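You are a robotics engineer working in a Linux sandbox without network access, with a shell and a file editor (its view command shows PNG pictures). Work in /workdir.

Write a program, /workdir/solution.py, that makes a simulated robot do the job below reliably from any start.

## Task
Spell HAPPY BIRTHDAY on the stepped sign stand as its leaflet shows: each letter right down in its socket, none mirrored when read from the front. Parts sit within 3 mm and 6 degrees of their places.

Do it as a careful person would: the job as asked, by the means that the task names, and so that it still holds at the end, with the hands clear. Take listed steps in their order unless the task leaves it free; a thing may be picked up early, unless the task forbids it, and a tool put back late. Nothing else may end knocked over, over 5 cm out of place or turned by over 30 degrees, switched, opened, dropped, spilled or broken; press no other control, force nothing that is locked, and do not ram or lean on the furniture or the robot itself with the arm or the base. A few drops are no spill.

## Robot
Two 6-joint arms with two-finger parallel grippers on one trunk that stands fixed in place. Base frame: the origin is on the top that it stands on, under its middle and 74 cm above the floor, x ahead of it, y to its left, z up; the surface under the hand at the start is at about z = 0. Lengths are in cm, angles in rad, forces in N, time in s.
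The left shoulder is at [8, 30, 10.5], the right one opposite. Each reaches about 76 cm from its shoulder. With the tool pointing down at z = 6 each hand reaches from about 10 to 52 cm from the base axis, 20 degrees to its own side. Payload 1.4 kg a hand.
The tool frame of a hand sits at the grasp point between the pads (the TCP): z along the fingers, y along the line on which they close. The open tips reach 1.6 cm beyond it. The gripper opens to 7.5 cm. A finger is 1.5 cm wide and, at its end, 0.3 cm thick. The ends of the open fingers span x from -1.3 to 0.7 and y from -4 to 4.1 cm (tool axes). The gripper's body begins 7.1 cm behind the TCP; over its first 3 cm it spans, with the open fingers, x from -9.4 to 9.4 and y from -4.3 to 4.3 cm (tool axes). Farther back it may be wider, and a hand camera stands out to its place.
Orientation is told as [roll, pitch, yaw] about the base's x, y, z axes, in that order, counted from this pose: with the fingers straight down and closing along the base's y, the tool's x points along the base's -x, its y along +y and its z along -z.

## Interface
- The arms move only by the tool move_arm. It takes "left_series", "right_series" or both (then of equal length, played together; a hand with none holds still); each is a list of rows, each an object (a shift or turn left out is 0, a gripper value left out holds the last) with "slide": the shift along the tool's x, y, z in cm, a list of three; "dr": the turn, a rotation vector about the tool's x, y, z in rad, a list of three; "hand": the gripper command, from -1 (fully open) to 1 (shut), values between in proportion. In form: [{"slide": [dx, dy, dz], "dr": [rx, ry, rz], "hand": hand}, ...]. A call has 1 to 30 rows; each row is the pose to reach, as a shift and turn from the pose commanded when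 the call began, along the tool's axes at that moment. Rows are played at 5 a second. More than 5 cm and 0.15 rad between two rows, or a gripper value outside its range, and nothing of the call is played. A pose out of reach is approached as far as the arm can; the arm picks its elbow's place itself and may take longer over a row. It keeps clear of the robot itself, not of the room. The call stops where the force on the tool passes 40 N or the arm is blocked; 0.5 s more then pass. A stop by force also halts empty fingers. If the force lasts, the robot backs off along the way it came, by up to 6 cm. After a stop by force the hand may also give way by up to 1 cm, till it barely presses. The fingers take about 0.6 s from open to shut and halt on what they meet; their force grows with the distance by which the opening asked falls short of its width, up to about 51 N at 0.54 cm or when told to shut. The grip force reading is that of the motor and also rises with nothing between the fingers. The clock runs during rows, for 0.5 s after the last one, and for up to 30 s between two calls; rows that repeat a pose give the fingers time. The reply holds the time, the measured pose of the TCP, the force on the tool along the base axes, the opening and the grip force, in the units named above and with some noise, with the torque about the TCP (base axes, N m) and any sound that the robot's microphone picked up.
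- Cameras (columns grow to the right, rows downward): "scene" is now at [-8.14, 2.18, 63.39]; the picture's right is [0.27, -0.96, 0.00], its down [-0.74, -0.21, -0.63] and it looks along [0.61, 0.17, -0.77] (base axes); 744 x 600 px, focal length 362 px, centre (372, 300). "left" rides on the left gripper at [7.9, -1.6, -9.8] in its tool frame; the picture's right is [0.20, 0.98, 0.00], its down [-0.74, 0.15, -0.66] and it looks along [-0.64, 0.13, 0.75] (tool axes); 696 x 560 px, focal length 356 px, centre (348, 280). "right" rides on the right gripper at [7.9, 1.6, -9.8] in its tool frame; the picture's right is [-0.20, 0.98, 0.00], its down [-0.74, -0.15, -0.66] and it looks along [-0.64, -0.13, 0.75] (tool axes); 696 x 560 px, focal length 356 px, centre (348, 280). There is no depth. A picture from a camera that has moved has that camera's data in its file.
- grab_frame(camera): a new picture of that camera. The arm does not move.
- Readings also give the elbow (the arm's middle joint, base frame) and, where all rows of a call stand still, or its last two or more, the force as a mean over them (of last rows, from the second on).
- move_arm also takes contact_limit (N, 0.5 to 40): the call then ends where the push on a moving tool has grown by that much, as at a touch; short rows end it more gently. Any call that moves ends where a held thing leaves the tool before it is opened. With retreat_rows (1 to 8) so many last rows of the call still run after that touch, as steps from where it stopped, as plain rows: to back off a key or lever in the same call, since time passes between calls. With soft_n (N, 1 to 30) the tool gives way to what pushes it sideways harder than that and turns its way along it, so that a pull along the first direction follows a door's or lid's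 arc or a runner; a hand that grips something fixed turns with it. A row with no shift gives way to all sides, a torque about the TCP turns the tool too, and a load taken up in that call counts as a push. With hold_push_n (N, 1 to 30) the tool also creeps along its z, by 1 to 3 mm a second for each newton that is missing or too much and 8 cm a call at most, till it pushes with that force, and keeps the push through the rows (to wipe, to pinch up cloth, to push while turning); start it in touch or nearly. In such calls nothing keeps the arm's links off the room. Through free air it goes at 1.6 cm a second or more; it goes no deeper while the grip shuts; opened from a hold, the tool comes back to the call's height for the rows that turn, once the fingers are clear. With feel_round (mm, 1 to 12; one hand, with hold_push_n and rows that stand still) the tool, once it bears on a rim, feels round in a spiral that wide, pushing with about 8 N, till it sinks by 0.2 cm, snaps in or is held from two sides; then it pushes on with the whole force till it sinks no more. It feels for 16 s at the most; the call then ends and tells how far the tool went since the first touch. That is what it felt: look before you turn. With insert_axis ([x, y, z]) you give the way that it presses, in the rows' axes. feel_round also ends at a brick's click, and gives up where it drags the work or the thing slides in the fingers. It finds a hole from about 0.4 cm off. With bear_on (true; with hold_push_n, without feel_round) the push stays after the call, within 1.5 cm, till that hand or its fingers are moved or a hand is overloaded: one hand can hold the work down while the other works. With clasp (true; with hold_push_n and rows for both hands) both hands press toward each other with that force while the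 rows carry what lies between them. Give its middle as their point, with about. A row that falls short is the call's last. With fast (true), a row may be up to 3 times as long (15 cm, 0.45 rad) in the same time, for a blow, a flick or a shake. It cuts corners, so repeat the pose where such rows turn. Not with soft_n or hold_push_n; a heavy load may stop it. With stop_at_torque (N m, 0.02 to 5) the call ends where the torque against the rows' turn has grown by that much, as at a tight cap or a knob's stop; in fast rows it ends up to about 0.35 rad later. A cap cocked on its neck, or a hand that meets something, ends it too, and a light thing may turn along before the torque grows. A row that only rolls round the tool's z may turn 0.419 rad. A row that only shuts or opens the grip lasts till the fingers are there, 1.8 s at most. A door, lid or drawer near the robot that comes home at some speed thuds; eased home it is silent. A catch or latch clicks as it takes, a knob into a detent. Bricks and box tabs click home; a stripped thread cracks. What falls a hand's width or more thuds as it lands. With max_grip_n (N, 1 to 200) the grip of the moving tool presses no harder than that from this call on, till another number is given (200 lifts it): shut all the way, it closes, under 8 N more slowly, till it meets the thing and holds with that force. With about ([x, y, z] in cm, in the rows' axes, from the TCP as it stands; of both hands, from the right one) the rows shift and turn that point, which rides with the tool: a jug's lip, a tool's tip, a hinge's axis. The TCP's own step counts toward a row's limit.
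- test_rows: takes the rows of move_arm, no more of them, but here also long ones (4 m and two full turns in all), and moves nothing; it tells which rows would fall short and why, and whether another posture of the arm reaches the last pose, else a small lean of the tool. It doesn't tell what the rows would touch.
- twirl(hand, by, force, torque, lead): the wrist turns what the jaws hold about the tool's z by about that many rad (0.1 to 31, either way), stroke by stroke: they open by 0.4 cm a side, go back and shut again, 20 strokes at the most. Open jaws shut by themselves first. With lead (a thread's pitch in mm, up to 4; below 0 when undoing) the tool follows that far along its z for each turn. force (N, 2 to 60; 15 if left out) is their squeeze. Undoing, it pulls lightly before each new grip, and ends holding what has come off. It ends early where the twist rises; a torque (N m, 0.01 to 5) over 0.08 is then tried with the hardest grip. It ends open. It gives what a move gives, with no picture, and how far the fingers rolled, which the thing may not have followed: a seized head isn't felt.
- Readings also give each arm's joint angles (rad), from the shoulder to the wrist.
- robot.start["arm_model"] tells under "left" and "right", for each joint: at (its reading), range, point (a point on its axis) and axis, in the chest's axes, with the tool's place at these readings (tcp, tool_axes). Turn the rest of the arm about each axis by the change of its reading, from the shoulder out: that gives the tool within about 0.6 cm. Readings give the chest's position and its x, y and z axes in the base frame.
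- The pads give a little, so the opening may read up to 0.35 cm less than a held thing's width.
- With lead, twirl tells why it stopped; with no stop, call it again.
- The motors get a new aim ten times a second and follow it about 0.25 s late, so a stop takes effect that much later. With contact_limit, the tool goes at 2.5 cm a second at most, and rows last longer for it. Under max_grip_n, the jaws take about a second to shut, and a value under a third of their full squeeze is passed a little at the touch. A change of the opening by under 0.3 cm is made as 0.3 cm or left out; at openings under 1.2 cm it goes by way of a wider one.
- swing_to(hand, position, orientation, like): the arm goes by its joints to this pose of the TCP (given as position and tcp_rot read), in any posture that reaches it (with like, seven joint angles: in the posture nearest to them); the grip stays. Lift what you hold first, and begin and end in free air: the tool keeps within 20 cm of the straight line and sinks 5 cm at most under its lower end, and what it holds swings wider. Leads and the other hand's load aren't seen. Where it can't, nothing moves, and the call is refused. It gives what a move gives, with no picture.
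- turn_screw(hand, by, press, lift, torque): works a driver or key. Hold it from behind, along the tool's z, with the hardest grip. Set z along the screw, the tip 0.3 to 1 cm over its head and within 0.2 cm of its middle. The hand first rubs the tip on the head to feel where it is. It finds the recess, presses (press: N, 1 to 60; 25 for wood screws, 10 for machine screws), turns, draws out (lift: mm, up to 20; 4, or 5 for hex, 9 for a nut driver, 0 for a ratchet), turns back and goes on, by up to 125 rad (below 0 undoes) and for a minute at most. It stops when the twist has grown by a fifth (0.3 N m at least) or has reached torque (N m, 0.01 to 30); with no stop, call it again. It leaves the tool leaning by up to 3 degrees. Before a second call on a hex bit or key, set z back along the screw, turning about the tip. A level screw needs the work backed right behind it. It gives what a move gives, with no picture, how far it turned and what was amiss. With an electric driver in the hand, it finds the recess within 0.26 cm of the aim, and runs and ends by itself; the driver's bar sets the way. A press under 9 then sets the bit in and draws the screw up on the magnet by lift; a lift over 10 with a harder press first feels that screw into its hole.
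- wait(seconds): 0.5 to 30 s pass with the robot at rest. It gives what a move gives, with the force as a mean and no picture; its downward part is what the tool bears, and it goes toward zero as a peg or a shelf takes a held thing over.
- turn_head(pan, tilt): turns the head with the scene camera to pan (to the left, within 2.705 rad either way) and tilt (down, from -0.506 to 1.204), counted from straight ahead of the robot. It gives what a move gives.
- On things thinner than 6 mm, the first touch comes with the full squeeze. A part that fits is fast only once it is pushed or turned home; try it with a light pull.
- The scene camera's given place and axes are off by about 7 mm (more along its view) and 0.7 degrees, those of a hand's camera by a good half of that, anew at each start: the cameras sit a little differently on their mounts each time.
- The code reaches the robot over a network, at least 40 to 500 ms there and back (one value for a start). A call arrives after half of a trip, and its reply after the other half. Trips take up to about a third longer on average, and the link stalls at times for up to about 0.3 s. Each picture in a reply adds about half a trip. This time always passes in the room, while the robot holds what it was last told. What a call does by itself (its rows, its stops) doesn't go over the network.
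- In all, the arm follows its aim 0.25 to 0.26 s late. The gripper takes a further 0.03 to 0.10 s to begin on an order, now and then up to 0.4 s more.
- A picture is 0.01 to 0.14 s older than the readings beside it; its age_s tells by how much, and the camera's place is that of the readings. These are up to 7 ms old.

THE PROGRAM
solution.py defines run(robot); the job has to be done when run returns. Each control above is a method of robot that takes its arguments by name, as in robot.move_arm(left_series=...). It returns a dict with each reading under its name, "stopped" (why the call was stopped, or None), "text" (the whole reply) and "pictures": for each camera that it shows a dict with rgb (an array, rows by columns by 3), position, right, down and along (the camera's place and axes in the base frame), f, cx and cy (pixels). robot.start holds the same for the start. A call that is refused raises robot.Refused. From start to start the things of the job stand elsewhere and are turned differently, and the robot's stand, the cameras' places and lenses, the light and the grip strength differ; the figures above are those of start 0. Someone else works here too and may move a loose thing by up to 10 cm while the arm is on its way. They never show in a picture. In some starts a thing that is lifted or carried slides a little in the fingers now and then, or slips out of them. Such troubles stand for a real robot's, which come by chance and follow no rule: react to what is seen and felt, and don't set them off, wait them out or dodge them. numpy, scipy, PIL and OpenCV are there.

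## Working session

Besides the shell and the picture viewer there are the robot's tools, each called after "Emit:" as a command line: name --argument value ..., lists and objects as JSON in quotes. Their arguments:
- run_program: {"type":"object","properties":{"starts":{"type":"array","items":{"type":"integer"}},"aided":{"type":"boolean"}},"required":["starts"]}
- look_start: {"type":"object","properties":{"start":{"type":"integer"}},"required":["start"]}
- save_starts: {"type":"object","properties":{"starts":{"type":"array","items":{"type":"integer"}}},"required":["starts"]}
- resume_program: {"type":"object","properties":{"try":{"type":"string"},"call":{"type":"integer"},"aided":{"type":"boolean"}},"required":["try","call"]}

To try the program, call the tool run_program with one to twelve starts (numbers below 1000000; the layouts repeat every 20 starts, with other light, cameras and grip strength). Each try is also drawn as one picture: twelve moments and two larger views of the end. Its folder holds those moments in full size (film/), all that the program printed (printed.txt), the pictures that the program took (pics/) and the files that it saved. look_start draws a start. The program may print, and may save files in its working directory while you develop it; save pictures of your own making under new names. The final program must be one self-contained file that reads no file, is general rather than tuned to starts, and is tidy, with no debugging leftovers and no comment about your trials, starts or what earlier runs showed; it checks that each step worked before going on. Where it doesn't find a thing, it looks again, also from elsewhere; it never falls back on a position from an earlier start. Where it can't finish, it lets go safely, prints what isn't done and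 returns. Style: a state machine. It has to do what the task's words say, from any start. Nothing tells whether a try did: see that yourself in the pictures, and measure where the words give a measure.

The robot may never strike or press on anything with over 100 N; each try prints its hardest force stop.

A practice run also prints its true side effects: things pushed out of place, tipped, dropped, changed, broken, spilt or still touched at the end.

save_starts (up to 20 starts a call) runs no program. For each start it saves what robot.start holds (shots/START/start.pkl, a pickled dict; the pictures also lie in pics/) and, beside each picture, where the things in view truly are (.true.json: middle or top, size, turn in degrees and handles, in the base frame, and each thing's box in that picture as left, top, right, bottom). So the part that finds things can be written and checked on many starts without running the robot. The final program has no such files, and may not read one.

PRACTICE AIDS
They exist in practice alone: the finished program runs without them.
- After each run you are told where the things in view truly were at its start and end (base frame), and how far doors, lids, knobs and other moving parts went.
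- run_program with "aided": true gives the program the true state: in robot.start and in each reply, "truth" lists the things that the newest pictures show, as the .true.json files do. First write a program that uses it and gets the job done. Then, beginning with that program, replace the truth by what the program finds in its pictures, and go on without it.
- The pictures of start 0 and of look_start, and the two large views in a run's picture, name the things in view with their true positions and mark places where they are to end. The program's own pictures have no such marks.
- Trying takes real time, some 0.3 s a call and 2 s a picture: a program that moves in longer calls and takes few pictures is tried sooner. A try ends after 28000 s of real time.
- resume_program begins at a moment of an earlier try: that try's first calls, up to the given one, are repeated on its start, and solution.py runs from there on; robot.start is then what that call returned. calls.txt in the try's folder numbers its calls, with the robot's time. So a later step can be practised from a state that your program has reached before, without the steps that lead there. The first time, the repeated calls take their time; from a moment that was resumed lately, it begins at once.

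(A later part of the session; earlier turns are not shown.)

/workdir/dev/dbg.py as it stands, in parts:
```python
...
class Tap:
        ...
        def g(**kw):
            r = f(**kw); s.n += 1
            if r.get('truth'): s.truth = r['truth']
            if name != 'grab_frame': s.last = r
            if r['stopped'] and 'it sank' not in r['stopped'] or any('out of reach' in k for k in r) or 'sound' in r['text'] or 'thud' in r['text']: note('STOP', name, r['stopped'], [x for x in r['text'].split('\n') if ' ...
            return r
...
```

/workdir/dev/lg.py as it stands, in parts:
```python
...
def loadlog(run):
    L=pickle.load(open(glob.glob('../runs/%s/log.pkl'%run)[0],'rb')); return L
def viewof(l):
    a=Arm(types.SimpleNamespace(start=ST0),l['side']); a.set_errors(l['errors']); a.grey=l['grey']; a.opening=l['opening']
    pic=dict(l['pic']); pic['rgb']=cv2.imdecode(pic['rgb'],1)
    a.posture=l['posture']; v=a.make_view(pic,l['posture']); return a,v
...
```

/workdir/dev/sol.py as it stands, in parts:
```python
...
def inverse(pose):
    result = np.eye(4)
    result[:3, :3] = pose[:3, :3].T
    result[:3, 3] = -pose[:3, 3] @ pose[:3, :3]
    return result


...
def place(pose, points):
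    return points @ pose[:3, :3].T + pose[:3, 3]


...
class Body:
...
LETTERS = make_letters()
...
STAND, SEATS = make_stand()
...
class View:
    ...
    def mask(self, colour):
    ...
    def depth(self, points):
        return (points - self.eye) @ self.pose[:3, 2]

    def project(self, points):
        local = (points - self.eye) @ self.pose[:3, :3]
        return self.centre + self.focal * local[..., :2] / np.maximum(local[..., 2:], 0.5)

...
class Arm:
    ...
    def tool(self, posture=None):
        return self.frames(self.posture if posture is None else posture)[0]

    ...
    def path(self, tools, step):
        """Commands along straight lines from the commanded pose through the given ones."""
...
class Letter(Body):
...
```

```bash
cd /workdir/dev; cat > t74.py <<'EOF'
import glob,cv2,numpy as np,sys
S=[404]+list(range(1001,1020))
ims=[]
for s in S:
    r=[]
    for cam in ('left','right','scene'):
        im=cv2.imread('../shots/%d/pics/000_%s.png'%(s,cam)); g=im.mean(2)
        r.append('%s mean %3d med %3d p95 %3d clip %.2f'%(cam[0],g.mean(),np.median(g),np.percentile(g,95),(im.max(2)>=252).mean()))
    print(s,' | '.join(r))
for cam in ('right','left'):
    fs=sorted(glob.glob('../runs/033_start404/pics/*_%s.png'%cam))
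    print(cam,[(f.split('/')[-1][:3],int(cv2.imread(f).mean()),round(float((cv2.imread(f).max(2)>=252).mean()),2)) for f in fs[:18]])
cv2.imwrite('../view/s404.png',np.hstack([cv2.resize(cv2.imread('../shots/%d/pics/000_%s.png'%(s,c)),(464,373),interpolation=cv2.INTER_AREA) for s,c in ((404,'left'),(404,'right'),(4,'right'))]))
EOF
python t74.py
```

```text
404 l mean 103 med 114 p95 165 clip 0.00 | r mean 183 med 210 p95 255 clip 0.32 | s mean 148 med 159 p95 204 clip 0.00
1001 l mean 109 med 115 p95 177 clip 0.00 | r mean 128 med 139 p95 225 clip 0.01 | s mean 129 med 131 p95 183 clip 0.00
1002 l mean 121 med 141 p95 178 clip 0.00 | r mean 133 med 151 p95 225 clip 0.00 | s mean 156 med 165 p95 212 clip 0.00
1003 l mean 106 med 116 p95 175 clip 0.00 | r mean 120 med 126 p95 225 clip 0.00 | s mean 161 med 172 p95 234 clip 0.03
1004 l mean 129 med 143 p95 215 clip 0.01 | r mean 127 med 133 p95 229 clip 0.00 | s mean 151 med 162 p95 222 clip 0.01
1005 l mean 104 med 112 p95 174 clip 0.00 | r mean 110 med 126 p95 187 clip 0.00 | s mean 139 med 147 p95 207 clip 0.01
1006 l mean 122 med 134 p95 201 clip 0.01 | r mean 130 med 151 p95 210 clip 0.00 | s mean 164 med 172 p95 216 clip 0.01
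1007 l mean 125 med 144 p95 186 clip 0.00 | r mean 135 med 147 p95 227 clip 0.02 | s mean 154 med 165 p95 206 clip 0.00
1008 l mean 117 med 128 p95 186 clip 0.00 | r mean 115 med 124 p95 203 clip 0.00 | s mean 153 med 164 p95 223 clip 0.00
1009 l mean 121 med 131 p95 217 clip 0.00 | r mean 118 med 129 p95 204 clip 0.00 | s mean 152 med 161 p95 210 clip 0.00
1010 l mean 126 med 138 p95 206 clip 0.00 | r mean 131 med 143 p95 231 clip 0.00 | s mean 161 med 169 p95 228 clip 0.02
1011 l mean 102 med 112 p95 145 clip 0.00 | r mean 119 med 123 p95 225 clip 0.01 | s mean 168 med 177 p95 227 clip 0.01
1012 l mean 105 med 115 p95 186 clip 0.00 | r mean 124 med 139 p95 212 clip 0.01 | s mean 132 med 137 p95 179 clip 0.00
1013 l mean 115 med 129 p95 179 clip 0.01 | r mean 130 med 146 p95 230 clip 0.02 | s mean 159 med 167 p95 228 clip 0.01
1014 l mean 130 med 151 p95 189 clip 0.02 | r mean 123 med 139 p95 200 clip 0.02 | s mean 154 med 163 p95 207 clip 0.01
1015 l mean  96 med 107 p95 154 clip 0.00 | r mean 125 med 141 p95 229 clip 0.02 | s mean 146 med 151 p95 199 clip 0.00
1016 l mean 119 med 127 p95 202 clip 0.00 | r mean 137 med 154 p95 242 clip 0.05 | s mean 148 med 156 p95 213 clip 0.01
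1017 l mean 113 med 126 p95 181 clip 0.00 | r mean 136 med 154 p95 232 clip 0.05 | s mean 160 med 169 p95 221 clip 0.01
1018 l mean 133 med 147 p95 210 clip 0.02 | r mean 127 med 139 p95 211 clip 0.00 | s mean 154 med 162 p95 217 clip 0.00
1019 l mean 126 med 142 p95 218 clip 0.02 | r mean 123 med 135 p95 201 clip 0.00 | s mean 161 med 168 p95 212 clip 0.00
right [('000', 183, 0.32), ('079', 190, 0.47), ('082', 194, 0.46), ('085', 188, 0.39), ('088', 188, 0.51), ('091', 188, 0.49), ('094', 176, 0.28), ('097', 190, 0.4), ('100', 171, 0.18)]
left [('000', 103, 0.0), ('012', 127, 0.01), ('015', 138, 0.09), ('018', 137, 0.06), ('021', 131, 0.01), ('026', 122, 0.0), ('034', 127, 0.0), ('038', 130, 0.01), ('047', 128, 0.01), ('051', 119, 0.0), ('054', 122, 0.0), ('058', 144, 0.06), ('063', 135, 0.0), ('066', 137, 0.01), ('070', 124, 0.0), ('073', 132, 0.01), ('110', 130, 0.01), ('118', 111, 0.0)]
```

View /workdir/view/s404.png

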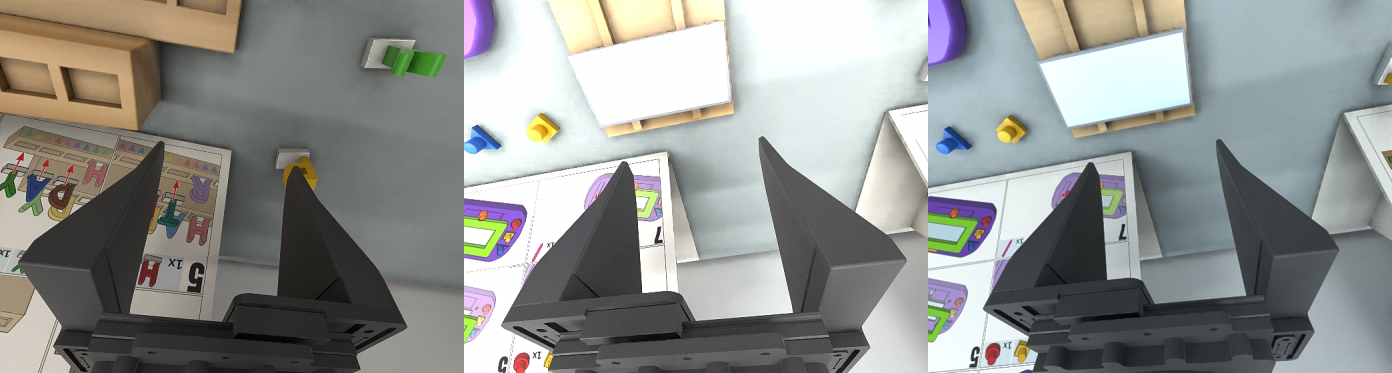

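Emit:
save_starts --starts '[1020,1021,1022,1023,1024,1025,1026,1027,1028,1029,1030,1031,1032,1033,1034,1035,1036,1037,1038,1039]'

```text
shots/1020: start.pkl, pics/000_scene.true.json, pics/000_right.true.json, pics/000_left.true.json
shots/1021: start.pkl, pics/000_scene.true.json, pics/000_right.true.json, pics/000_left.true.json
shots/1022: start.pkl, pics/000_scene.true.json, pics/000_right.true.json, pics/000_left.true.json
shots/1023: start.pkl, pics/000_scene.true.json, pics/000_right.true.json, pics/000_left.true.json
shots/1024: start.pkl, pics/000_scene.true.json, pics/000_right.true.json, pics/000_left.true.json
shots/1025: start.pkl, pics/000_scene.true.json, pics/000_right.true.json, pics/000_left.true.json
shots/1026: start.pkl, pics/000_scene.true.json, pics/000_right.true.json, pics/000_left.true.json
shots/1027: start.pkl, pics/000_scene.true.json, pics/000_right.true.json, pics/000_left.true.json
shots/1028: start.pkl, pics/000_scene.true.json, pics/000_right.true.json, pics/000_left.true.json
shots/1029: start.pkl, pics/000_scene.true.json, pics/000_right.true.json, pics/000_left.true.json
shots/1030: start.pkl, pics/000_scene.true.json, pics/000_right.true.json, pics/000_left.true.json
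shots/1031: start.pkl, pics/000_scene.true.json, pics/000_right.true.json, pics/000_left.true.json
shots/1032: start.pkl, pics/000_scene.true.json, pics/000_right.true.json, pics/000_left.true.json
shots/1033: start.pkl, pics/000_scene.true.json, pics/000_right.true.json, pics/000_left.true.json
shots/1034: start.pkl, pics/000_scene.true.json, pics/000_right.true.json, pics/000_left.true.json
shots/1035: start.pkl, pics/000_scene.true.json, pics/000_right.true.json, pics/000_left.true.json
shots/1036: start.pkl, pics/000_scene.true.json, pics/000_right.true.json, pics/000_left.true.json
shots/1037: start.pkl, pics/000_scene.true.json, pics/000_right.true.json, pics/000_left.true.json
shots/1038: start.pkl, pics/000_scene.true.json, pics/000_right.true.json, pics/000_left.true.json
shots/1039: start.pkl, pics/000_scene.true.json, pics/000_right.true.json, pics/000_left.true.json
```

Emit:
save_starts --starts '[1040,1041,1042,1043,1044,1045,1046,1047,1048,1049,1050,1051,1052,1053,1054,1055,1056,1057,1058,1059]'

```text
shots/1040: start.pkl, pics/000_scene.true.json, pics/000_right.true.json, pics/000_left.true.json
shots/1041: start.pkl, pics/000_scene.true.json, pics/000_right.true.json, pics/000_left.true.json
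shots/1042: start.pkl, pics/000_scene.true.json, pics/000_right.true.json, pics/000_left.true.json
shots/1043: start.pkl, pics/000_scene.true.json, pics/000_right.true.json, pics/000_left.true.json
shots/1044: start.pkl, pics/000_scene.true.json, pics/000_right.true.json, pics/000_left.true.json
shots/1045: start.pkl, pics/000_scene.true.json, pics/000_right.true.json, pics/000_left.true.json
shots/1046: start.pkl, pics/000_scene.true.json, pics/000_right.true.json, pics/000_left.true.json
shots/1047: start.pkl, pics/000_scene.true.json, pics/000_right.true.json, pics/000_left.true.json
shots/1048: start.pkl, pics/000_scene.true.json, pics/000_right.true.json, pics/000_left.true.json
shots/1049: start.pkl, pics/000_scene.true.json, pics/000_right.true.json, pics/000_left.true.json
shots/1050: start.pkl, pics/000_scene.true.json, pics/000_right.true.json, pics/000_left.true.json
shots/1051: start.pkl, pics/000_scene.true.json, pics/000_right.true.json, pics/000_left.true.json
shots/1052: start.pkl, pics/000_scene.true.json, pics/000_right.true.json, pics/000_left.true.json
shots/1053: start.pkl, pics/000_scene.true.json, pics/000_right.true.json, pics/000_left.true.json
shots/1054: start.pkl, pics/000_scene.true.json, pics/000_right.true.json, pics/000_left.true.json
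shots/1055: start.pkl, pics/000_scene.true.json, pics/000_right.true.json, pics/000_left.true.json
shots/1056: start.pkl, pics/000_scene.true.json, pics/000_right.true.json, pics/000_left.true.json
shots/1057: start.pkl, pics/000_scene.true.json, pics/000_right.true.json, pics/000_left.true.json
shots/1058: start.pkl, pics/000_scene.true.json, pics/000_right.true.json, pics/000_left.true.json
shots/1059: start.pkl, pics/000_scene.true.json, pics/000_right.true.json, pics/000_left.true.json
```

Emit:
save_starts --starts '[1060,1061,1062,1063,1064,1065,1066,1067,1068,1069,1070,1071,1072,1073,1074,1075,1076,1077,1078,1079]'

```text
shots/1060: start.pkl, pics/000_scene.true.json, pics/000_right.true.json, pics/000_left.true.json
shots/1061: start.pkl, pics/000_scene.true.json, pics/000_right.true.json, pics/000_left.true.json
shots/1062: start.pkl, pics/000_scene.true.json, pics/000_right.true.json, pics/000_left.true.json
shots/1063: start.pkl, pics/000_scene.true.json, pics/000_right.true.json, pics/000_left.true.json
shots/1064: start.pkl, pics/000_scene.true.json, pics/000_right.true.json, pics/000_left.true.json
shots/1065: start.pkl, pics/000_scene.true.json, pics/000_right.true.json, pics/000_left.true.json
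shots/1066: start.pkl, pics/000_scene.true.json, pics/000_right.true.json, pics/000_left.true.json
shots/1067: start.pkl, pics/000_scene.true.json, pics/000_right.true.json, pics/000_left.true.json
shots/1068: start.pkl, pics/000_scene.true.json, pics/000_right.true.json, pics/000_left.true.json
shots/1069: start.pkl, pics/000_scene.true.json, pics/000_right.true.json, pics/000_left.true.json
shots/1070: start.pkl, pics/000_scene.true.json, pics/000_right.true.json, pics/000_left.true.json
shots/1071: start.pkl, pics/000_scene.true.json, pics/000_right.true.json, pics/000_left.true.json
shots/1072: start.pkl, pics/000_scene.true.json, pics/000_right.true.json, pics/000_left.true.json
shots/1073: start.pkl, pics/000_scene.true.json, pics/000_right.true.json, pics/000_left.true.json
shots/1074: start.pkl, pics/000_scene.true.json, pics/000_right.true.json, pics/000_left.true.json
shots/1075: start.pkl, pics/000_scene.true.json, pics/000_right.true.json, pics/000_left.true.json
shots/1076: start.pkl, pics/000_scene.true.json, pics/000_right.true.json, pics/000_left.true.json
shots/1077: start.pkl, pics/000_scene.true.json, pics/000_right.true.json, pics/000_left.true.json
shots/1078: start.pkl, pics/000_scene.true.json, pics/000_right.true.json, pics/000_left.true.json
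shots/1079: start.pkl, pics/000_scene.true.json, pics/000_right.true.json, pics/000_left.true.json
```

Emit:
save_starts --starts '[1080,1081,1082,1083,1084,1085,1086,1087,1088,1089,1090,1091,1092,1093,1094,1095,1096,1097,1098,1099]'

```text
shots/1080: start.pkl, pics/000_scene.true.json, pics/000_right.true.json, pics/000_left.true.json
shots/1081: start.pkl, pics/000_scene.true.json, pics/000_right.true.json, pics/000_left.true.json
shots/1082: start.pkl, pics/000_scene.true.json, pics/000_right.true.json, pics/000_left.true.json
shots/1083: start.pkl, pics/000_scene.true.json, pics/000_right.true.json, pics/000_left.true.json
shots/1084: start.pkl, pics/000_scene.true.json, pics/000_right.true.json, pics/000_left.true.json
shots/1085: start.pkl, pics/000_scene.true.json, pics/000_right.true.json, pics/000_left.true.json
shots/1086: start.pkl, pics/000_scene.true.json, pics/000_right.true.json, pics/000_left.true.json
shots/1087: start.pkl, pics/000_scene.true.json, pics/000_right.true.json, pics/000_left.true.json
shots/1088: start.pkl, pics/000_scene.true.json, pics/000_right.true.json, pics/000_left.true.json
shots/1089: start.pkl, pics/000_scene.true.json, pics/000_right.true.json, pics/000_left.true.json
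shots/1090: start.pkl, pics/000_scene.true.json, pics/000_right.true.json, pics/000_left.true.json
shots/1091: start.pkl, pics/000_scene.true.json, pics/000_right.true.json, pics/000_left.true.json
shots/1092: start.pkl, pics/000_scene.true.json, pics/000_right.true.json, pics/000_left.true.json
shots/1093: start.pkl, pics/000_scene.true.json, pics/000_right.true.json, pics/000_left.true.json
shots/1094: start.pkl, pics/000_scene.true.json, pics/000_right.true.json, pics/000_left.true.json
shots/1095: start.pkl, pics/000_scene.true.json, pics/000_right.true.json, pics/000_left.true.json
shots/1096: start.pkl, pics/000_scene.true.json, pics/000_right.true.json, pics/000_left.true.json
shots/1097: start.pkl, pics/000_scene.true.json, pics/000_right.true.json, pics/000_left.true.json
shots/1098: start.pkl, pics/000_scene.true.json, pics/000_right.true.json, pics/000_left.true.json
shots/1099: start.pkl, pics/000_scene.true.json, pics/000_right.true.json, pics/000_left.true.json
```

Emit:
save_starts --starts '[1100,1101,1102,1103,1104,1105,1106,1107,1108,1109,1110,1111,1112,1113,1114,1115,1116,1117,1118,1119]'

```text
shots/1100: start.pkl, pics/000_scene.true.json, pics/000_right.true.json, pics/000_left.true.json
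shots/1101: start.pkl, pics/000_scene.true.json, pics/000_right.true.json, pics/000_left.true.json
shots/1102: start.pkl, pics/000_scene.true.json, pics/000_right.true.json, pics/000_left.true.json
shots/1103: start.pkl, pics/000_scene.true.json, pics/000_right.true.json, pics/000_left.true.json
shots/1104: start.pkl, pics/000_scene.true.json, pics/000_right.true.json, pics/000_left.true.json
shots/1105: start.pkl, pics/000_scene.true.json, pics/000_right.true.json, pics/000_left.true.json
shots/1106: start.pkl, pics/000_scene.true.json, pics/000_right.true.json, pics/000_left.true.json
shots/1107: start.pkl, pics/000_scene.true.json, pics/000_right.true.json, pics/000_left.true.json
shots/1108: start.pkl, pics/000_scene.true.json, pics/000_right.true.json, pics/000_left.true.json
shots/1109: start.pkl, pics/000_scene.true.json, pics/000_right.true.json, pics/000_left.true.json
shots/1110: start.pkl, pics/000_scene.true.json, pics/000_right.true.json, pics/000_left.true.json
shots/1111: start.pkl, pics/000_scene.true.json, pics/000_right.true.json, pics/000_left.true.json
shots/1112: start.pkl, pics/000_scene.true.json, pics/000_right.true.json, pics/000_left.true.json
shots/1113: start.pkl, pics/000_scene.true.json, pics/000_right.true.json, pics/000_left.true.json
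shots/1114: start.pkl, pics/000_scene.true.json, pics/000_right.true.json, pics/000_left.true.json
shots/1115: start.pkl, pics/000_scene.true.json, pics/000_right.true.json, pics/000_left.true.json
shots/1116: start.pkl, pics/000_scene.true.json, pics/000_right.true.json, pics/000_left.true.json
shots/1117: start.pkl, pics/000_scene.true.json, pics/000_right.true.json, pics/000_left.true.json
shots/1118: start.pkl, pics/000_scene.true.json, pics/000_right.true.json, pics/000_left.true.json
shots/1119: start.pkl, pics/000_scene.true.json, pics/000_right.true.json, pics/000_left.true.json
```

Emit:
save_starts --starts '[1120,1121,1122,1123,1124,1125,1126,1127,1128,1129,1130,1131,1132,1133,1134,1135,1136,1137,1138,1139]'

```text
shots/1120: start.pkl, pics/000_scene.true.json, pics/000_right.true.json, pics/000_left.true.json
shots/1121: start.pkl, pics/000_scene.true.json, pics/000_right.true.json, pics/000_left.true.json
shots/1122: start.pkl, pics/000_scene.true.json, pics/000_right.true.json, pics/000_left.true.json
shots/1123: start.pkl, pics/000_scene.true.json, pics/000_right.true.json, pics/000_left.true.json
shots/1124: start.pkl, pics/000_scene.true.json, pics/000_right.true.json, pics/000_left.true.json
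shots/1125: start.pkl, pics/000_scene.true.json, pics/000_right.true.json, pics/000_left.true.json
shots/1126: start.pkl, pics/000_scene.true.json, pics/000_right.true.json, pics/000_left.true.json
shots/1127: start.pkl, pics/000_scene.true.json, pics/000_right.true.json, pics/000_left.true.json
shots/1128: start.pkl, pics/000_scene.true.json, pics/000_right.true.json, pics/000_left.true.json
shots/1129: start.pkl, pics/000_scene.true.json, pics/000_right.true.json, pics/000_left.true.json
shots/1130: start.pkl, pics/000_scene.true.json, pics/000_right.true.json, pics/000_left.true.json
shots/1131: start.pkl, pics/000_scene.true.json, pics/000_right.true.json, pics/000_left.true.json
shots/1132: start.pkl, pics/000_scene.true.json, pics/000_right.true.json, pics/000_left.true.json
shots/1133: start.pkl, pics/000_scene.true.json, pics/000_right.true.json, pics/000_left.true.json
shots/1134: start.pkl, pics/000_scene.true.json, pics/000_right.true.json, pics/000_left.true.json
shots/1135: start.pkl, pics/000_scene.true.json, pics/000_right.true.json, pics/000_left.true.json
shots/1136: start.pkl, pics/000_scene.true.json, pics/000_right.true.json, pics/000_left.true.json
shots/1137: start.pkl, pics/000_scene.true.json, pics/000_right.true.json, pics/000_left.true.json
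shots/1138: start.pkl, pics/000_scene.true.json, pics/000_right.true.json, pics/000_left.true.json
shots/1139: start.pkl, pics/000_scene.true.json, pics/000_right.true.json, pics/000_left.true.json
```

Emit:
save_starts --starts '[1140,1141,1142,1143,1144,1145,1146,1147,1148,1149,1150,1151,1152,1153,1154,1155,1156,1157,1158,1159]'

```text
shots/1140: start.pkl, pics/000_scene.true.json, pics/000_right.true.json, pics/000_left.true.json
shots/1141: start.pkl, pics/000_scene.true.json, pics/000_right.true.json, pics/000_left.true.json
shots/1142: start.pkl, pics/000_scene.true.json, pics/000_right.true.json, pics/000_left.true.json
shots/1143: start.pkl, pics/000_scene.true.json, pics/000_right.true.json, pics/000_left.true.json
shots/1144: start.pkl, pics/000_scene.true.json, pics/000_right.true.json, pics/000_left.true.json
shots/1145: start.pkl, pics/000_scene.true.json, pics/000_right.true.json, pics/000_left.true.json
shots/1146: start.pkl, pics/000_scene.true.json, pics/000_right.true.json, pics/000_left.true.json
shots/1147: start.pkl, pics/000_scene.true.json, pics/000_right.true.json, pics/000_left.true.json
shots/1148: start.pkl, pics/000_scene.true.json, pics/000_right.true.json, pics/000_left.true.json
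shots/1149: start.pkl, pics/000_scene.true.json, pics/000_right.true.json, pics/000_left.true.json
shots/1150: start.pkl, pics/000_scene.true.json, pics/000_right.true.json, pics/000_left.true.json
shots/1151: start.pkl, pics/000_scene.true.json, pics/000_right.true.json, pics/000_left.true.json
shots/1152: start.pkl, pics/000_scene.true.json, pics/000_right.true.json, pics/000_left.true.json
shots/1153: start.pkl, pics/000_scene.true.json, pics/000_right.true.json, pics/000_left.true.json
shots/1154: start.pkl, pics/000_scene.true.json, pics/000_right.true.json, pics/000_left.true.json
shots/1155: start.pkl, pics/000_scene.true.json, pics/000_right.true.json, pics/000_left.true.json
shots/1156: start.pkl, pics/000_scene.true.json, pics/000_right.true.json, pics/000_left.true.json
shots/1157: start.pkl, pics/000_scene.true.json, pics/000_right.true.json, pics/000_left.true.json
shots/1158: start.pkl, pics/000_scene.true.json, pics/000_right.true.json, pics/000_left.true.json
shots/1159: start.pkl, pics/000_scene.true.json, pics/000_right.true.json, pics/000_left.true.json
```

```bash
cd /workdir/dev; cat > t75.py <<'EOF'
import glob,cv2,numpy as np,sys,os,pickle
S=sorted(int(os.path.basename(d)) for d in glob.glob('../shots/*'))
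R={}
for cam in ('left','right','scene'):
    F=[]
    for s in S:
        im=cv2.imread('../shots/%d/pics/000_%s.png'%(s,cam)).astype(np.float32); g=im.mean(2)
        hp=g-cv2.GaussianBlur(g,(0,0),1.0); noise=np.median(abs(hp))
        g1,g2=cv2.GaussianBlur(g,(0,0),0.8),cv2.GaussianBlur(g,(0,0),2.5)
        e=lambda x:np.percentile(np.hypot(*np.gradient(x)),99.5)
        px=im.reshape(-1,3); mx,mn=px.max(1),px.min(1); pl=np.median(px[(mx-mn<0.3*mx)&(mx>70)],axis=0)
        F.append([g.mean(),(im.max(2)>=252).mean(),noise,e(g1)/e(g2),pl[2]/pl[1],pl[0]/pl[1],np.percentile(g,2)])
    F=np.array(F); R[cam]=F
    for k,name in enumerate(('mean','clip','noise','sharp','r/g','b/g','black')):
        o=np.argsort(F[:,k]); f=lambda I:' '.join('%d:%.3g'%(S[i],F[i,k]) for i in I)
        print(cam,name,'| low',f(o[:4]),'| med %.3g'%np.median(F[:,k]),'| high',f(o[-6:]))
EOF
python t75.py
```

```text
left mean | low 1077:89.3 17:91.7 1121:92.9 1092:95 | med 114 | high 1151:133 1018:134 1055:136 3:136 13:136 1066:177
left clip | low 0:0 4:0 5:0 11:0 | med 1.67e-05 | high 1055:0.0253 1112:0.0284 13:0.0451 3:0.056 1128:0.0611 1066:0.2
left noise | low 1022:0.365 1143:0.395 1119:0.413 1110:0.417 | med 0.713 | high 1017:1.39 1124:1.39 1024:1.41 1075:1.41 1095:1.43 9:1.46
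left sharp | low 1094:1.89 1138:1.91 1003:1.94 1104:1.94 | med 2.31 | high 2:2.72 1100:2.72 1047:2.73 1062:2.74 1126:2.75 1092:2.78
left r/g | low 1093:0.863 1142:0.866 1143:0.869 1024:0.872 | med 0.945 | high 1016:0.993 1042:1 1047:1 1128:1.01 1075:1.02 1139:1.02
left b/g | low 1097:0.908 1121:0.911 1115:0.911 1042:0.913 | med 0.981 | high 1147:1.04 1009:1.05 1093:1.05 1079:1.06 1031:1.07 1131:1.08
left black | low 17:23.3 1077:24.3 19:25.7 1129:25.7 | med 33 | high 1057:41.3 1055:42 13:42.3 1128:43 1018:44.7 1066:62
right mean | low 1138:93.1 1109:98.3 1092:100 1101:102 | med 128 | high 1127:157 1144:160 1082:160 3:162 1040:166 404:184
right clip | low 1030:0 1035:0 1062:0 1075:0 | med 0.00424 | high 1144:0.131 3:0.178 1040:0.179 1127:0.186 1082:0.21 404:0.321
right noise | low 1084:0.407 1060:0.416 14:0.42 7:0.43 | med 0.788 | high 1026:1.36 1:1.37 1132:1.38 1117:1.4 1068:1.44 1013:1.48
right sharp | low 1075:1.86 1090:1.86 1060:1.87 1143:1.87 | med 2.2 | high 1106:2.55 1121:2.55 1061:2.56 1133:2.57 1012:2.58 1026:2.59
right r/g | low 1031:0.84 17:0.852 1132:0.865 1024:0.885 | med 0.95 | high 1113:1.03 3:1.03 1032:1.04 1075:1.04 1042:1.04 1014:1.13
right b/g | low 1155:0.893 1014:0.893 1133:0.919 1115:0.919 | med 0.994 | high 1108:1.05 1009:1.05 1024:1.05 1134:1.06 1031:1.06 1154:1.07
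right black | low 1138:25 1109:26.7 1035:27 1102:27 | med 35.7 | high 1059:45.3 1086:45.7 3:46.7 1144:46.7 1082:49.7 404:55.3
scene mean | low 1024:127 1103:129 1001:129 1045:130 | med 159 | high 1145:180 1132:183 1076:183 1122:185 1031:186 1079:189
scene clip | low 5:0 404:0 1009:0 1024:0 | med 0.00782 | high 1145:0.0773 1122:0.0912 1132:0.118 1076:0.131 1031:0.139 1079:0.163
scene noise | low 1027:0.41 1159:0.417 1118:0.417 1139:0.422 | med 0.741 | high 1072:1.45 1021:1.45 1010:1.45 1097:1.49 1096:1.56 1151:1.57
scene sharp | low 1011:2.25 1073:2.26 1154:2.29 1118:2.29 | med 2.59 | high 1016:2.88 1:2.88 1151:2.9 1114:2.91 1128:2.92 1068:2.93
scene r/g | low 1003:0.878 1143:0.883 1009:0.887 1141:0.895 | med 0.96 | high 1149:1.02 1150:1.03 1042:1.03 16:1.04 1014:1.05 1126:1.07
scene b/g | low 1133:0.91 1128:0.914 1150:0.917 1151:0.925 | med 0.989 | high 1009:1.05 1154:1.06 1143:1.06 1125:1.07 1131:1.08 1031:1.09
scene black | low 1050:33.3 1045:34.7 1024:35.7 1012:36 | med 46.7 | high 1102:55.7 1132:55.7 1081:56 1028:56.7 1031:59.7 1079:60.3
```

```bash
cd /workdir/dev; cat > t76.py <<'EOF'
from lg import *
L=loadlog('033_start404'); C=[l for l in L if l['state']=='calibrate' and l['n']>37]
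last=L[20]; stand=last['stand']; loose=[Letter(LETTERS[k],p,k) for k,p in [l for l in L if l['state']=='pick'][0]['loose']]
for side in ('left','right'):
    px=[]
    for l in C:
        if l['side']!=side: continue
        im=cv2.imdecode(l['pic']['rgb'],1).astype(np.float32); im=cv2.GaussianBlur(im,(0,0),1)
        p=im[:300].reshape(-1,3); w=p[(p[:,0]-p[:,2]>45)&(p[:,1]-p[:,2]>25)&(p[:,2]>0.35*p[:,0])]
        px.append(w)
    px=np.vstack(px); o=np.argsort(px.sum(1)); px=px[o]
    print(side,[np.median(c,axis=0).round().astype(int).tolist() for c in np.array_split(px,10)])
R=[l for l in C if l['side']=='right']
ims=[cv2.imdecode(l['pic']['rgb'],1)[:,:,::-1] for l in R]
cv2.imwrite('../view/o404.png',np.vstack([np.hstack([ims[1][:420],ims[2][:420]]),np.hstack([ims[5][:420],ims[7][:420]])]))
EOF
python t76.py
```

```text
left [[110, 81, 50], [128, 95, 60], [141, 108, 73], [160, 129, 89], [176, 144, 100], [186, 153, 109], [196, 161, 116], [206, 169, 123], [214, 176, 130], [230, 191, 143]]
right [[153, 121, 80], [193, 150, 99], [209, 166, 114], [225, 186, 133], [245, 209, 151], [254, 226, 163], [254, 238, 173], [254, 247, 181], [255, 254, 192], [255, 255, 203]]
```

View /workdir/view/o404.png

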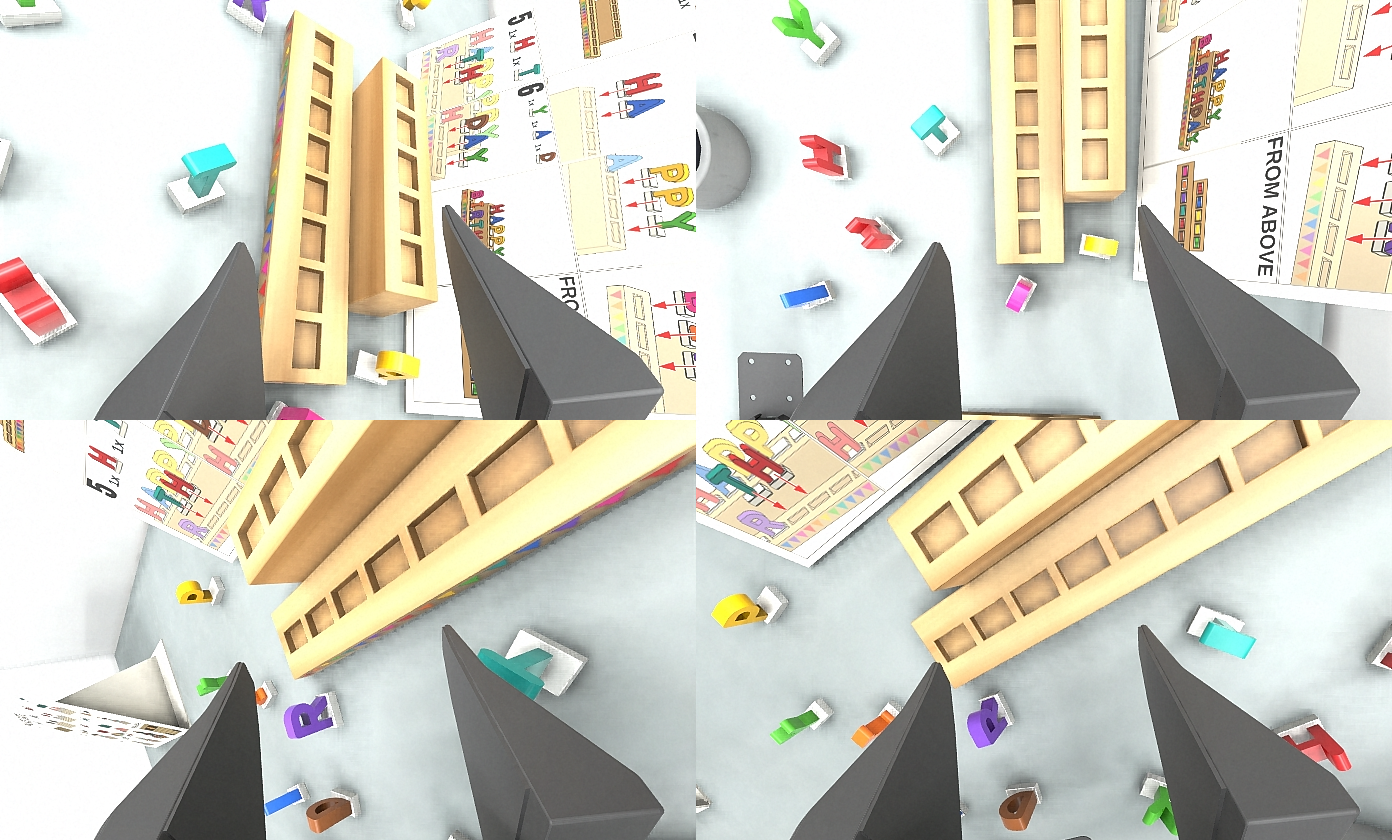

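```bash
cd /workdir/dev; cat > t77.py <<'EOF'
from lg import *
import collections
rng=np.random.default_rng(0); P=collections.defaultdict(list)
for run in ('033_start400','033_start401','033_start402','033_start403','033_start406','033_start408','033_start409','031_start313','031_start315'):
    L=loadlog(run)
    for l in L[16:80:2]:
        a,v=viewof(l); rgb=cv2.GaussianBlur(cv2.imdecode(l['pic']['rgb'],1).astype(np.float32),(0,0),0.7)
        things=[Letter(LETTERS[k],p,k) for k,p in l['loose']]+[Letter(LETTERS[SEATS[n][0]],l['stand']@SEATS[n][1],SEATS[n][0]) for n in l['seated']]
        stand=Body(STAND,l['stand'])
        if l['hold'] is not None: things.append(Letter(LETTERS[l['errand'][0]],a.tool()@inverse(l['hold']),l['errand'][0]))
        for t in things+[stand]:
            if v.depth(t.middle)<6: continue
            c=np.zeros(v.hue.shape,np.uint8)
            pieces=[s.corners for s in STAND.solids] if t is stand else t.shape.solids[0].pieces
            if min(v.depth(place(t.pose,p)).min() for p in pieces)<2: continue
            for p in pieces: cv2.fillConvexPoly(c,cv2.convexHull(v.project(place(t.pose,p)).astype(np.int32)),1)
            k='wood' if t is stand else t.kind
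            m=cv2.erode(c&v.mask(k),np.ones((3,3)))>0; px=rgb[m]
            if len(px): P[k].append(px[rng.integers(len(px),size=min(len(px),300))]*160/l['grey'].mean())
for k,px in P.items():
    px=np.vstack(px)
    for g in (1.2,1.6):
        q=np.minimum(px*g,255); gl=q[:,0]>248; anyc=q.max(1)>248
        for name,sel in (('red',gl),('other',anyc&~gl)):
            if sel.mean()>0.003:
                h=cv2.cvtColor((q[sel]/255)[None].astype(np.float32),cv2.COLOR_RGB2HSV)[0]
                if k=='H': h[:,0]=(h[:,0]+180)%360+180
                print(k,g,name,'%.2f'%sel.mean(),'hue',np.percentile(h[:,0],[1,5,50,95,99]).round(),'sat',np.percentile(h[:,1],[1,5,50,95,99]).round(2))
EOF
python t77.py
```

```text
P 1.2 red 0.17 hue [42. 44. 50. 60. 60.] sat [0.53 0.6  0.78 0.9  0.96]
P 1.6 red 0.48 hue [41. 43. 56. 60. 60.] sat [0.42 0.52 0.77 0.88 0.96]
A 1.2 other 0.02 hue [210. 211. 217. 219. 220.] sat [0.46 0.53 0.7  0.76 0.77]
A 1.6 other 0.20 hue [196. 205. 216. 219. 223.] sat [0.36 0.48 0.71 0.78 0.81]
Y 1.2 other 0.00 hue [ 99. 101. 107. 110. 112.] sat [0.44 0.45 0.56 0.66 0.68]
Y 1.6 other 0.12 hue [ 91.  98. 105. 110. 114.] sat [0.3  0.37 0.61 0.71 0.73]
H 1.2 red 0.03 hue [357. 358. 360. 363. 364.] sat [0.4  0.48 0.65 0.74 0.79]
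H 1.6 red 0.19 hue [356. 358. 361. 367. 372.] sat [0.32 0.43 0.66 0.77 0.81]
B 1.2 red 0.14 hue [309. 317. 325. 333. 336.] sat [0.36 0.45 0.62 0.75 0.77]
B 1.6 red 0.40 hue [300. 300. 321. 335. 339.] sat [0.22 0.35 0.64 0.75 0.78]
wood 1.2 red 0.08 hue [33. 34. 39. 50. 60.] sat [0.25 0.3  0.37 0.45 0.48]
wood 1.6 red 0.41 hue [33. 36. 57. 60. 60.] sat [0.06 0.13 0.31 0.45 0.5 ]
R 1.2 other 0.03 hue [259. 261. 263. 271. 272.] sat [0.31 0.35 0.48 0.58 0.6 ]
R 1.6 red 0.02 hue [  0. 295. 300. 300. 300.] sat [0.   0.11 0.22 0.32 0.34]
R 1.6 other 0.19 hue [258. 261. 272. 288. 292.] sat [0.24 0.29 0.46 0.59 0.61]
T 1.2 other 0.01 hue [162. 163. 169. 175. 176.] sat [0.37 0.39 0.44 0.6  0.61]
T 1.6 other 0.19 hue [168. 170. 180. 180. 180.] sat [0.23 0.31 0.56 0.74 0.79]
I 1.2 red 0.20 hue [19. 20. 24. 30. 33.] sat [0.5  0.59 0.73 0.83 0.84]
I 1.6 red 0.59 hue [19. 21. 27. 43. 50.] sat [0.41 0.51 0.75 0.86 0.89]
D 1.6 red 0.05 hue [21. 22. 25. 35. 42.] sat [0.26 0.31 0.49 0.63 0.65]
```

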